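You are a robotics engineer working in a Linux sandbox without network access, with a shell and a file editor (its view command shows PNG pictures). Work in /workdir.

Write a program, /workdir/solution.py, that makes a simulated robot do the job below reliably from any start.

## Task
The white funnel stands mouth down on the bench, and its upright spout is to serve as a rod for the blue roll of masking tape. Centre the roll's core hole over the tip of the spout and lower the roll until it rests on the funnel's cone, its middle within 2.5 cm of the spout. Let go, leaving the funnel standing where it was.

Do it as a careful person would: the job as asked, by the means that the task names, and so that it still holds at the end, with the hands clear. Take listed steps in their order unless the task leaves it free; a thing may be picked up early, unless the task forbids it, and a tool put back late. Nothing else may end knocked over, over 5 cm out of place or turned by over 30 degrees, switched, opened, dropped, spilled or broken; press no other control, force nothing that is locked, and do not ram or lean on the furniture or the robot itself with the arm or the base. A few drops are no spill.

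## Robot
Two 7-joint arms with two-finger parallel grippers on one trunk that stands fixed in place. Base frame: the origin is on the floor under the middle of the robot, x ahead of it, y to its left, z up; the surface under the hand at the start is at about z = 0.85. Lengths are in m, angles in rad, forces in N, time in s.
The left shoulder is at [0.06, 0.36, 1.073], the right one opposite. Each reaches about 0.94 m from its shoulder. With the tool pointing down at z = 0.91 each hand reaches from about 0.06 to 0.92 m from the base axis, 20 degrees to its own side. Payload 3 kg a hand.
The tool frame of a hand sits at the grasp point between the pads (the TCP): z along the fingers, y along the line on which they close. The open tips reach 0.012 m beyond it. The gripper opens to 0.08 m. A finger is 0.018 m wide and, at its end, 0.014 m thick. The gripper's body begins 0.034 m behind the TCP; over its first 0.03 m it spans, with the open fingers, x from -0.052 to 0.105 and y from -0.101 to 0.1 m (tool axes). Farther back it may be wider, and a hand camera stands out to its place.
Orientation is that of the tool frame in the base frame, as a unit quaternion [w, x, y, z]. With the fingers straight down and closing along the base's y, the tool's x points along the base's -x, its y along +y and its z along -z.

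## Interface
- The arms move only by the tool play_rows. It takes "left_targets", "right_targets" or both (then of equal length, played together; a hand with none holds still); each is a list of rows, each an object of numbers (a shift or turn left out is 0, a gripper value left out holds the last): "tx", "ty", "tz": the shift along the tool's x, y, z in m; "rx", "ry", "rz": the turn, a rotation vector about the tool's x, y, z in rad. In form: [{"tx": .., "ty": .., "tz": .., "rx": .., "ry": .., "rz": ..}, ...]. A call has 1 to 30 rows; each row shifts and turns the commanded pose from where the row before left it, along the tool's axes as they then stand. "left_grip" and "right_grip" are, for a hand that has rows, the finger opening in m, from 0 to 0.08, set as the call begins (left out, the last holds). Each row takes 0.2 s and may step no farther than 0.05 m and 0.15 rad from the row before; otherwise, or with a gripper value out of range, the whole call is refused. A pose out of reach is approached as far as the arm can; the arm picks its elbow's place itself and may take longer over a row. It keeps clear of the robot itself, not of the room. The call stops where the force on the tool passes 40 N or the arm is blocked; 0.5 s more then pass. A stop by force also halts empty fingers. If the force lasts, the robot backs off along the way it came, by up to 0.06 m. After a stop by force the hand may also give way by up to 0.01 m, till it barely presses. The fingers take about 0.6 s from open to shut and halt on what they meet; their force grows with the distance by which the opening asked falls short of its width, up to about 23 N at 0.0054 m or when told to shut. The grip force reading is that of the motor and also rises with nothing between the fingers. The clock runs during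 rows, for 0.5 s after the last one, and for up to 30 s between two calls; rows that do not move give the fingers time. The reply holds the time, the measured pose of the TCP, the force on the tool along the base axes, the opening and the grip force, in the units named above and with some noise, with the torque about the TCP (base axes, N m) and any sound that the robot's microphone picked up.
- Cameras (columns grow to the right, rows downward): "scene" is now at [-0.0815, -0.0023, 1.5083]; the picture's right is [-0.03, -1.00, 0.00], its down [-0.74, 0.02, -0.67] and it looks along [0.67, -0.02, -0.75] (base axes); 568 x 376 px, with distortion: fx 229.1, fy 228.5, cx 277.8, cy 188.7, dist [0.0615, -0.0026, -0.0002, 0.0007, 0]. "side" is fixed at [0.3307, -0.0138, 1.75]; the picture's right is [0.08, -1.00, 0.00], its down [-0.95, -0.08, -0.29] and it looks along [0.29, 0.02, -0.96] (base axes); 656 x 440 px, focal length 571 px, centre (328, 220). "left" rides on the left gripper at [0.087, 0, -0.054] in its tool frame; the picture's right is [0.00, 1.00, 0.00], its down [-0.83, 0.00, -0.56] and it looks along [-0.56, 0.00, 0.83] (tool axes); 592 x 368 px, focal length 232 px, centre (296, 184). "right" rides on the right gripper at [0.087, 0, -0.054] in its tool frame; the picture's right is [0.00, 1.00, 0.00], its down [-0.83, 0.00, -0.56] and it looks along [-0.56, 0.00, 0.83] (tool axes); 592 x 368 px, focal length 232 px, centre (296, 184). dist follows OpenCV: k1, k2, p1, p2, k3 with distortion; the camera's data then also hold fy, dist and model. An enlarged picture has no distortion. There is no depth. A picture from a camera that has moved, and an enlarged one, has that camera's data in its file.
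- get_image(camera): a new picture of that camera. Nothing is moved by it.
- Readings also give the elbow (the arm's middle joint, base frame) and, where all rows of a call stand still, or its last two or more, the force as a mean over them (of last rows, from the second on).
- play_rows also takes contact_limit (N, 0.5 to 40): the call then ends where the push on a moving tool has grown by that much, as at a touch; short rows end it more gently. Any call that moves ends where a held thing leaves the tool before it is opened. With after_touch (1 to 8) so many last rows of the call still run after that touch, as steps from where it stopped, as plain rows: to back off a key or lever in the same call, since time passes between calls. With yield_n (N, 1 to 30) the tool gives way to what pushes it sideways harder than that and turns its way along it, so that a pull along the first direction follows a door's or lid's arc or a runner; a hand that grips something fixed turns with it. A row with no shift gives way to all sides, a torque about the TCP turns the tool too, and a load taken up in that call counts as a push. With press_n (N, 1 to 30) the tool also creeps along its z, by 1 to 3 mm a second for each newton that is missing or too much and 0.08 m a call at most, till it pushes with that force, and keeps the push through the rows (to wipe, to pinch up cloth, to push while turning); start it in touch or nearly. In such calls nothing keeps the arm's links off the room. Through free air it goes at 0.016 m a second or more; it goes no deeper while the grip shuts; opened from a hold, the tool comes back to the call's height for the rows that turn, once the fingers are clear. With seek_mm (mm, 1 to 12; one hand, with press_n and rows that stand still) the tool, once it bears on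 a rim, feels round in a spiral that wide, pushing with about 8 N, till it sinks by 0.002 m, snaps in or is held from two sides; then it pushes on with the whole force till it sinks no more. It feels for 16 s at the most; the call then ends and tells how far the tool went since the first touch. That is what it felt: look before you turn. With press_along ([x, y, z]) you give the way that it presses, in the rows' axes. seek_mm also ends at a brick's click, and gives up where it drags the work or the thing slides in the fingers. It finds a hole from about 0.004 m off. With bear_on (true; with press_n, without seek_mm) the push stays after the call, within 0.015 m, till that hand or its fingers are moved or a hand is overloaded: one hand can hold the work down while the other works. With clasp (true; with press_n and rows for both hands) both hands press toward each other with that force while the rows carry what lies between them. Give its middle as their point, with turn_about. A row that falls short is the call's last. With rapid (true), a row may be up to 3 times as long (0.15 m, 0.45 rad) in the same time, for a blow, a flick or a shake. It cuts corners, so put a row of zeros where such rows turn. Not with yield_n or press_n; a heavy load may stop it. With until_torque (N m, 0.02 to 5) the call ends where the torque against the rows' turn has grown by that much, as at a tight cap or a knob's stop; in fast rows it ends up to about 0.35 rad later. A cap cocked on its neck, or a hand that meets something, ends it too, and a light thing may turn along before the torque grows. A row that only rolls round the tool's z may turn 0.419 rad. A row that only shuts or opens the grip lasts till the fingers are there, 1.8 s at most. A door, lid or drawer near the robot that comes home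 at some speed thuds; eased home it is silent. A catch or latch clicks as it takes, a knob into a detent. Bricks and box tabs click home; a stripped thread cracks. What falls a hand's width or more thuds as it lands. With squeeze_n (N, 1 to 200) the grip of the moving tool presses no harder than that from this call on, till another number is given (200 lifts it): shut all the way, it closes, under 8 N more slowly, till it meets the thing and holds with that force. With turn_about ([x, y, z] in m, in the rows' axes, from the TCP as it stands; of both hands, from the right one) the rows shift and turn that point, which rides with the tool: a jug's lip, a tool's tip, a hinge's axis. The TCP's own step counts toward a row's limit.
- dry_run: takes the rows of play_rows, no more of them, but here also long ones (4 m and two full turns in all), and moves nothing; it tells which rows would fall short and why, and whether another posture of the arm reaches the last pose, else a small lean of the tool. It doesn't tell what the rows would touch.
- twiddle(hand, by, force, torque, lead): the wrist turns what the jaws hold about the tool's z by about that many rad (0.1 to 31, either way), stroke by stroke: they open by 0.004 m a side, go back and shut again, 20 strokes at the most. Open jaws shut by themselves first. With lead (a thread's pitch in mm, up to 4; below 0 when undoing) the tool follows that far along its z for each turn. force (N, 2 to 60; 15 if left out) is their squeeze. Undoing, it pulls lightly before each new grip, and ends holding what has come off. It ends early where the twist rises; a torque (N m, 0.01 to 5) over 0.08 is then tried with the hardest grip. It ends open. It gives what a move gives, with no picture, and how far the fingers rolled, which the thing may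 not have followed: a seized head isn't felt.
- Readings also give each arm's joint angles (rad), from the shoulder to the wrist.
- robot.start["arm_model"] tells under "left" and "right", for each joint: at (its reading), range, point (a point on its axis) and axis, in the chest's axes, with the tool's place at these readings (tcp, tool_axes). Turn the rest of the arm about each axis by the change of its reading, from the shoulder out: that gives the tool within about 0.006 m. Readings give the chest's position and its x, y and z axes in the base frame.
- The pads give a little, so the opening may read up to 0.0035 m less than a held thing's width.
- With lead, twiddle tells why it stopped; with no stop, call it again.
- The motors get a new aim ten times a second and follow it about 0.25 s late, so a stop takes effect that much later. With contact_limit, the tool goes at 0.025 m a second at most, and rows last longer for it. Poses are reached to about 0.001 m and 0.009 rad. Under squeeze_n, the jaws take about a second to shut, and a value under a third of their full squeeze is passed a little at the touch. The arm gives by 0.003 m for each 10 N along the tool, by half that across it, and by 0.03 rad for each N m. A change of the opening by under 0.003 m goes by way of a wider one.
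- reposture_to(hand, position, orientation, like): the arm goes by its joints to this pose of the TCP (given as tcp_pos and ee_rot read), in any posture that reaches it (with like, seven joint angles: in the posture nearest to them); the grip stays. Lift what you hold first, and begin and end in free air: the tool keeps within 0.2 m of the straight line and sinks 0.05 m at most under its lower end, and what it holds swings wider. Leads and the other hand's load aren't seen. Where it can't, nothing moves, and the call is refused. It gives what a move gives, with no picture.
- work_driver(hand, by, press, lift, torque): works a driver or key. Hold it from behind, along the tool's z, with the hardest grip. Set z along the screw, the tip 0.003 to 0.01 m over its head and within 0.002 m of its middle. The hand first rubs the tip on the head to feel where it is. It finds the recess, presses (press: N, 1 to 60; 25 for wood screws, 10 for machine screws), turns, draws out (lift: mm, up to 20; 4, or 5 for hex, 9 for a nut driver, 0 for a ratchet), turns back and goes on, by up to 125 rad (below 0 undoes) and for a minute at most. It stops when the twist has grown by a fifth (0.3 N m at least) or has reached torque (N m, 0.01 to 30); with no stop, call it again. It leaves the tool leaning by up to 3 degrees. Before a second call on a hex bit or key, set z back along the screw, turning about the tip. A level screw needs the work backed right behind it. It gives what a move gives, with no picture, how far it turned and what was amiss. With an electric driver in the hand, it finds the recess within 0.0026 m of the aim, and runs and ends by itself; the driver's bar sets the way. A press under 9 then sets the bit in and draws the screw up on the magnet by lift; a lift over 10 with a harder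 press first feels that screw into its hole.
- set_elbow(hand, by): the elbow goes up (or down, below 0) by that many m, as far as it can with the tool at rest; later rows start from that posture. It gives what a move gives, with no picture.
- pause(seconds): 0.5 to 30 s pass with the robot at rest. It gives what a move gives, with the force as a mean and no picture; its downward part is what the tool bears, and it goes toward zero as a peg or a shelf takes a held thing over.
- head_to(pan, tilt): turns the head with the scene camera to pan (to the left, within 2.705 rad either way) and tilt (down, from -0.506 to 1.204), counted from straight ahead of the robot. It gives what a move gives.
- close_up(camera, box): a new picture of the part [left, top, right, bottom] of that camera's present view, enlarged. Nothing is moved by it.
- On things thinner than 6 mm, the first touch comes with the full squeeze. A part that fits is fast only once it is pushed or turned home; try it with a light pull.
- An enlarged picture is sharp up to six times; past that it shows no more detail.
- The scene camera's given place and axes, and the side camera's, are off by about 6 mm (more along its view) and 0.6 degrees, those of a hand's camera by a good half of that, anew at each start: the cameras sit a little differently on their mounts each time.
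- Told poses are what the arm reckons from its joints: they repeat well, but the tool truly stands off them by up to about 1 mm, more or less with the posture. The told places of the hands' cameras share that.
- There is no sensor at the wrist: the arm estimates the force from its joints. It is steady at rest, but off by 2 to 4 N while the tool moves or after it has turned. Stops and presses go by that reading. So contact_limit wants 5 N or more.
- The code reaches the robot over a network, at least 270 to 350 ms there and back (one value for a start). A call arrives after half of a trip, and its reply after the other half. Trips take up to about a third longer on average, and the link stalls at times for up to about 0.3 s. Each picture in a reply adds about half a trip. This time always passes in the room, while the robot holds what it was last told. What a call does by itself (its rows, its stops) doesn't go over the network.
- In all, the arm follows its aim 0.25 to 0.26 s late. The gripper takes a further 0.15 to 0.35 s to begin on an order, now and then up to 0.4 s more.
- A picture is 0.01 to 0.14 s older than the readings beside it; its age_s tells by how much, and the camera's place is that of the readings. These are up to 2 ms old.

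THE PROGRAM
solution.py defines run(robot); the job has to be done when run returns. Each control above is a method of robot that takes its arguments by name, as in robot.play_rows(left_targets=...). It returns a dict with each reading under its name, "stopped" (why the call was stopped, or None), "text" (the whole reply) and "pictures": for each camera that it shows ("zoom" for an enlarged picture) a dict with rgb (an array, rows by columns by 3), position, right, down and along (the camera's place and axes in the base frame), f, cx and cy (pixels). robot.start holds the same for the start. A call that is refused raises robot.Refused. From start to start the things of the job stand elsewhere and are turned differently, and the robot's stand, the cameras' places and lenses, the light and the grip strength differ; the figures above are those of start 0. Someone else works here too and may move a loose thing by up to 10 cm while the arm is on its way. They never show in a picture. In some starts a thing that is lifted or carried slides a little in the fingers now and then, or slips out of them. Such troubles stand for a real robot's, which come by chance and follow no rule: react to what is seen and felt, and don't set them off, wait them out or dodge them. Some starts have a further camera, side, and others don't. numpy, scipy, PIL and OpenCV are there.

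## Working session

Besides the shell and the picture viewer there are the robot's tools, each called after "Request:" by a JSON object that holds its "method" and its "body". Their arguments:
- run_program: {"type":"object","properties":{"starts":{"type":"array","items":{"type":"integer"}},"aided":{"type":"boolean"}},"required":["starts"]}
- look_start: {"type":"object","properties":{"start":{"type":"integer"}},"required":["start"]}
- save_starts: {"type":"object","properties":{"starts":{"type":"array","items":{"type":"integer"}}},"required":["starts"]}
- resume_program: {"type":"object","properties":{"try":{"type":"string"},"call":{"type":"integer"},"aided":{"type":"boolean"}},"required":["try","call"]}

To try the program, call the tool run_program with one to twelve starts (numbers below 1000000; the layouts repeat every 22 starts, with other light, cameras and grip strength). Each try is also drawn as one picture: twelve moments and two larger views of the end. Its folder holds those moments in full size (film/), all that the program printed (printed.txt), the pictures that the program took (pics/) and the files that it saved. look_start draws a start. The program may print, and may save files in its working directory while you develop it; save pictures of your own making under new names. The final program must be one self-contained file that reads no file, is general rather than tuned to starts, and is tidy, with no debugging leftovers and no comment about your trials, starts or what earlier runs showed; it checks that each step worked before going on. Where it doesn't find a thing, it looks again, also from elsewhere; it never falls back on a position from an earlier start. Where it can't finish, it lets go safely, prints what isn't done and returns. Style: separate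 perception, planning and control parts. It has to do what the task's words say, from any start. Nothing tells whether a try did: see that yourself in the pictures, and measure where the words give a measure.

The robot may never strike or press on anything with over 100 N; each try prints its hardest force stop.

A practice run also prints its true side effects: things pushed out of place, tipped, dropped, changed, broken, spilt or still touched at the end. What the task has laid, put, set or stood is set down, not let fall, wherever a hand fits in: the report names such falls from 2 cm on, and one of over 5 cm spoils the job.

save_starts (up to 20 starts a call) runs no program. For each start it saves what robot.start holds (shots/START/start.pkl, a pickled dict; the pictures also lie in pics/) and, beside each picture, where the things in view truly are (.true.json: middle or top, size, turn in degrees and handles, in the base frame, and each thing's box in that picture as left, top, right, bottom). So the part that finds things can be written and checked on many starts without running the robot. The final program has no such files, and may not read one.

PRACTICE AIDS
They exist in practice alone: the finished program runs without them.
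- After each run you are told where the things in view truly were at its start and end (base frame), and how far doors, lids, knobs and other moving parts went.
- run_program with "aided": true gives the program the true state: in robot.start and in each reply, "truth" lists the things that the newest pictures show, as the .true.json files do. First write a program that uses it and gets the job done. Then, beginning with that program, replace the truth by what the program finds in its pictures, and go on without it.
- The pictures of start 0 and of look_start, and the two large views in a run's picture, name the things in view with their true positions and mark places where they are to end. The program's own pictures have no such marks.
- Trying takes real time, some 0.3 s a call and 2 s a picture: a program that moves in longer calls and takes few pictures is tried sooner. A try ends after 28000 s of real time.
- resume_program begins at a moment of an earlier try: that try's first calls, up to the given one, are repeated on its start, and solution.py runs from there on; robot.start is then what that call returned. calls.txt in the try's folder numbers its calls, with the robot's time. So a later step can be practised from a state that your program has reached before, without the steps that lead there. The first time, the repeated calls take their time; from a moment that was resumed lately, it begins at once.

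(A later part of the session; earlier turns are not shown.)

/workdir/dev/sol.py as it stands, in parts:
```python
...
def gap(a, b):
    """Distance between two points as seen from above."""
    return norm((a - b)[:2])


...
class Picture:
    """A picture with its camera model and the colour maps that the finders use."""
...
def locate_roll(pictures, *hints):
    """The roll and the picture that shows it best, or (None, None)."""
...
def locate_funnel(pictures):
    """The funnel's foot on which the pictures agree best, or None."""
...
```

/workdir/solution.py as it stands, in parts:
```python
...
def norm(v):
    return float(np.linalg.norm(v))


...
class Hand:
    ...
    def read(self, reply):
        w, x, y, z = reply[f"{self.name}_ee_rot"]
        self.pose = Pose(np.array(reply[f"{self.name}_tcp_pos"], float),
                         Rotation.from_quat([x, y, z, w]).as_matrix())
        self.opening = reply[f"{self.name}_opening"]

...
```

```bash
cd /workdir/dev && cat > meas.py <<'E'
import numpy as np
# start, funnel at start (x y yaw), tape at end (x y z), funnel at end (x y yaw)
D='''100 533 -263 60 529 -277 895 534 -268 58
101 681 -414 -107 689 -402 895 687 -411 -107
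102 770 -268 -73 769 -258 895 775 -266 -71
103 700 -186 6 688 -188 896 698 -188 6
104 636 -381 163 645 -384 895 636 -381 163
105 551 -214 -83 550 -204 895 551 -213 -83
106 748 -71 -29 740 -69 895 750 -76 -29
107 677 -185 159 684 -190 895 674 -188 159
108 690 -207 69 687 -215 895 693 -204 68
109 650 3 -165 659 6 897 648 6 -166
110 697 -101 8 687 -105 897 697 -105 8
111 849 -167 -78 843 -160 897 848 -168 -77
112 628 -80 -102 631 -71 895 627 -81 -101
113 670 -176 10 659 -178 896 669 -177 10
114 709 -138 -159 718 -135 895 708 -138 -159
115 649 -88 -4 635 -94 895 645 -94 -5
116 642 -431 -94 647 -418 896 649 -428 -97
117 626 -115 -87 626 -108 895 628 -118 -88
118 614 -263 90 612 -274 895 610 -265 90
119 804 -95 -179 813 -96 896 803 -93 -179
120 637 -408 77 634 -421 897 640 -407 77
121 534 -424 -113 540 -415 897 538 -423 -114
122 533 -263 60 528 -276 895 534 -267 59
123 681 -414 -107 681 -405 895 680 -413 -107
5001 627 -115 -87 626 -106 895 628 -120 -88
5002 614 -263 90 616 -271 895 615 -262 90
5003 804 -95 -179 814 -95 896 805 -94 179
5004 637 -408 77 639 -415 897 643 -404 78
5005 534 -424 -113 540 -416 897 537 -423 -113
5006 533 -263 60 530 -273 895 535 -267 60
5007 681 -414 -107 683 -405 895 680 -414 -108
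5008 770 -268 -73 764 -260 895 768 -267 -71
5009 700 -186 6 686 -190 895 696 -189 6
5010 636 -381 163 651 -381 895 642 -378 165
5011 551 -214 -83 548 -197 896 551 -213 -82
5012 748 -71 -29 738 -65 895 747 -69 -29
5013 677 -184 159 684 -189 895 676 -185 159
5014 689 -207 69 690 -213 895 694 -204 70
5015 650 3 -165 660 10 895 650 8 -166
5016 697 -101 8 687 -102 896 697 -100 8
5017 849 -167 -78 848 -156 895 851 -163 -78
5018 628 -80 -102 631 -70 895 628 -79 -102
5019 670 -176 10 660 -178 896 670 -179 9
5020 709 -138 -159 722 -130 895 713 -134 -159
5021 649 -88 -4 638 -89 895 648 -90 -4
5022 642 -431 -94 648 -419 895 647 -429 -96
5023 627 -115 -87 624 -107 895 625 -117 -87
5024 614 -263 90 612 -276 895 612 -266 90'''
A=np.array([l.split() for l in D.split('\n')],float)
ax=lambda a:a[:,:2]-10*np.c_[np.cos(np.radians(a[:,2])),np.sin(np.radians(a[:,2]))]
off=np.linalg.norm(A[:,4:6]-ax(A[:,7:]),axis=1); sh=np.linalg.norm(A[:,1:3]-A[:,7:9],axis=1)
print(len(A),'offset from spout mm: max %.1f mean %.1f'%(off.max(),off.mean()),'| funnel shift mm: max %.1f mean %.1f'%(sh.max(),sh.mean()),'| z',A[:,6].min(),A[:,6].max())
E
python3 meas.py
cd /workdir/runs; echo "slips: $(cat 01[6-9]_*/printed.txt | grep -c Setback) in $(grep -l Setback 01[6-9]_*/printed.txt | wc -l) tries"; cat 01[6-9]_*/printed.txt | grep Setback | sed 's/row [0-9]* (.* hand)//' | sort | uniq -c
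echo "without side camera: $(for d in 01[6-9]_*; do [ -f $d/pics/000_side.png ] || echo $d; done | wc -l)"
cd /workdir; cmp solution.py runs/019_start5024/solution.py && echo same file; python3 -m pyflakes solution.py 2>&1 | head; awk 'length>102' solution.py | wc -l; grep -nE "truth|open\(|pickle|debug|TODO|start [0-9]" solution.py
python3 - <<'E'
import ast,re
s=open('/workdir/solution.py').read(); t=ast.parse(s)
names={n.name for n in ast.walk(t) if isinstance(n,(ast.FunctionDef,ast.ClassDef))}|{n.id for n in ast.walk(t) if isinstance(n,ast.Name) and n.id.isupper()}
print('unused:',[n for n in names if len(re.findall(r'\b'+n+r'\b',s))<2])
E
```

```text
48 offset from spout mm: max 6.3 mean 1.8 | funnel shift mm: max 7.6 mean 3.5 | z 895.0 897.0
slips: 18 in 11 tries
     15 Setback: stopped in : the held thing left the tool; the commanded pose is now the measured one.
      3 Setback: the roll slipped out of the fingers.
without side camera: 0
same file
python3.13: No module named pyflakes
0
unused: ['run']
```

View /workdir/runs/019_start5014/film.png

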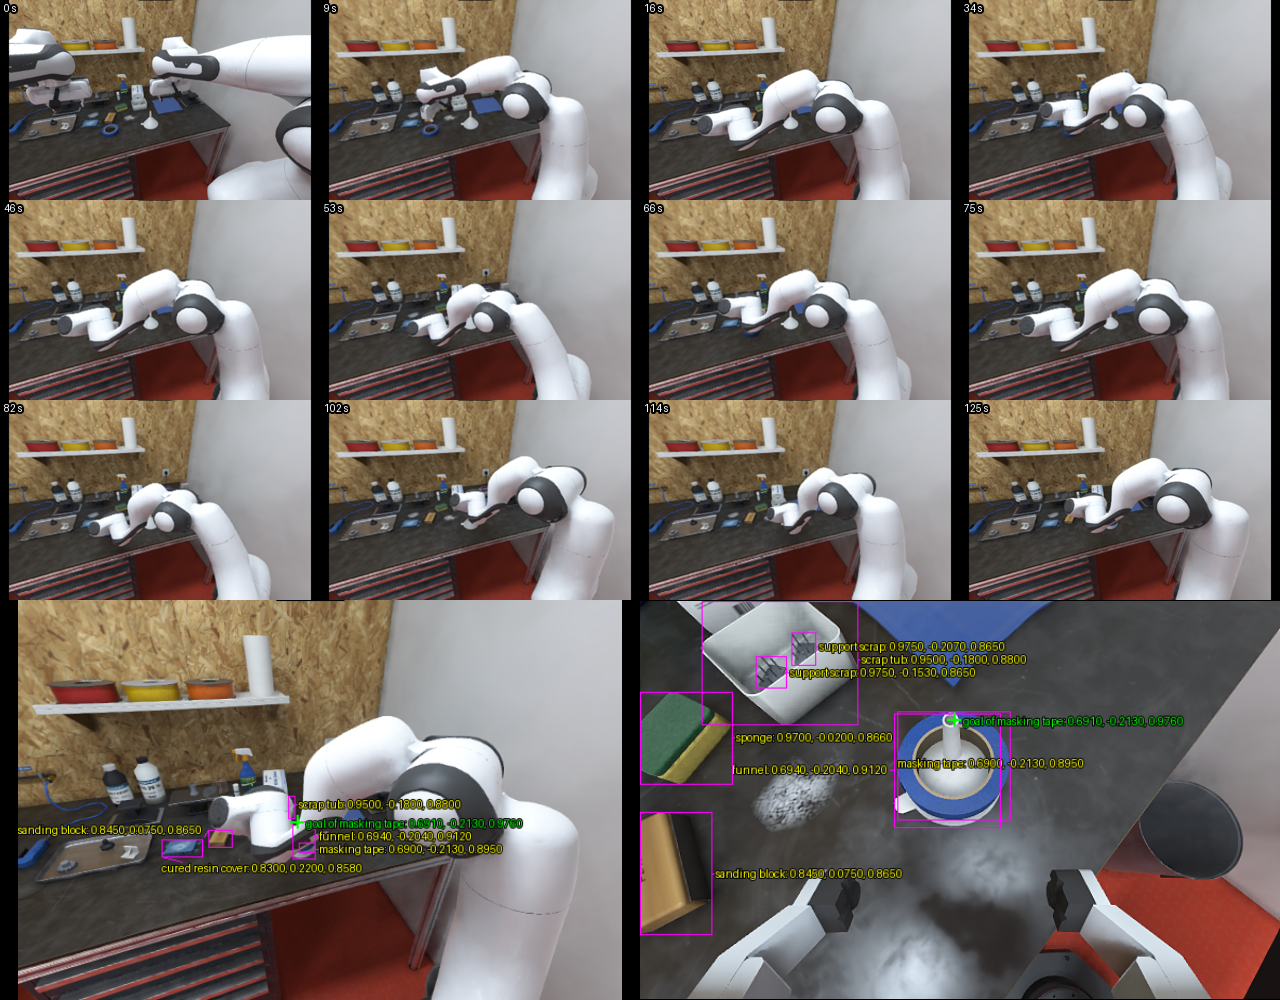

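View /workdir/runs/018_start5011/film.png

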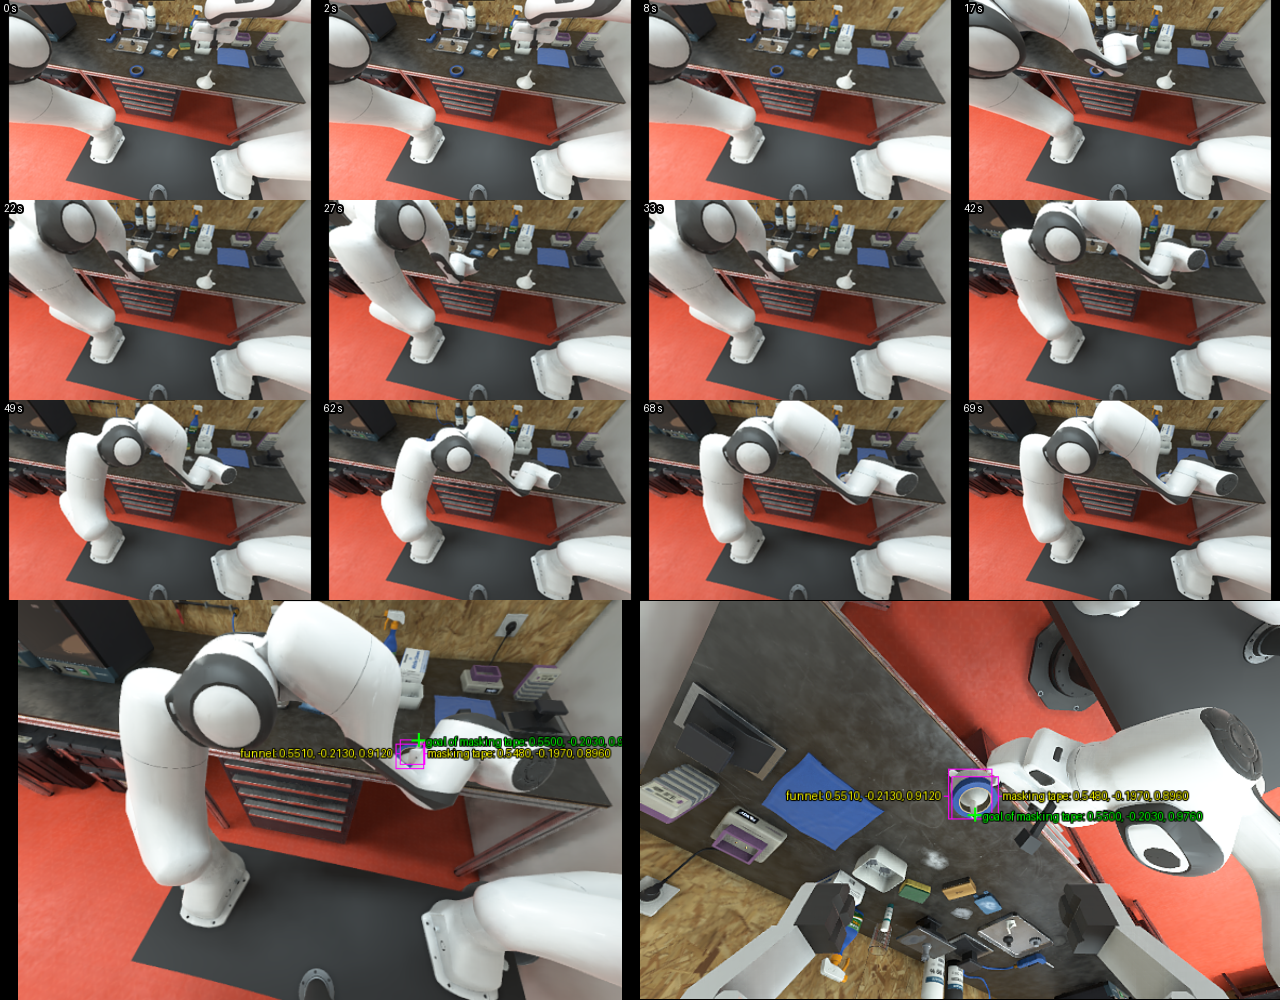

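```bash
cd /workdir/dev && cat > t_noside.py <<'E'
import glob, json, numpy as np
from PIL import Image
from multiprocessing import Pool
from sol import *
def load(f):
    j=json.load(open(f[:-3]+'json')); j['rgb']=np.array(Image.open(f).convert('RGB')); return Picture(j)
def one(d):
    P=[load(f'{d}/pics/000_{c}.png') for c in ('left','right','scene','side')]
    r4,f4=locate_roll(P)[0],locate_funnel(P); r3,f3=locate_roll(P[:3])[0],locate_funnel(P[:3])
    g=lambda a,b: np.nan if a is None or b is None else 1000*gap(a,b)
    return d.split('start')[1], g(r3 and r3.centre, r4 and r4.centre), g(f3,f4)
with Pool(4) as p: R=p.map(one,sorted(glob.glob('/workdir/runs/01[6-9]_*')))
print(len(R),'roll max',np.nanmax([r[1] for r in R]).round(1),'funnel max',np.nanmax([r[2] for r in R]).round(1))
print('not found at first look:',[r for r in R if np.isnan(r[1:]).any()])
E
python3 t_noside.py; cd ../runs; for n in 010 012 013 014 015; do echo $n: $(ls -d ${n}_* | wc -l) tries, used side: $(for d in ${n}_*; do ls $d/pics | grep side.png | grep -v 000_ | head -1; done | wc -l), done: $(grep -l '^Done' ${n}_*/printed.txt | wc -l); done; cmp ../solution.py 019_start5024/solution.py && echo final file unchanged
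```

```text
48 roll max 0.0 funnel max 1.0
not found at first look: []
010: 12 tries, used side: 12, done: 12
012: 12 tries, used side: 12, done: 12
013: 12 tries, used side: 0, done: 11
014: 12 tries, used side: 10, done: 12
015: 12 tries, used side: 0, done: 12
final file unchanged
```

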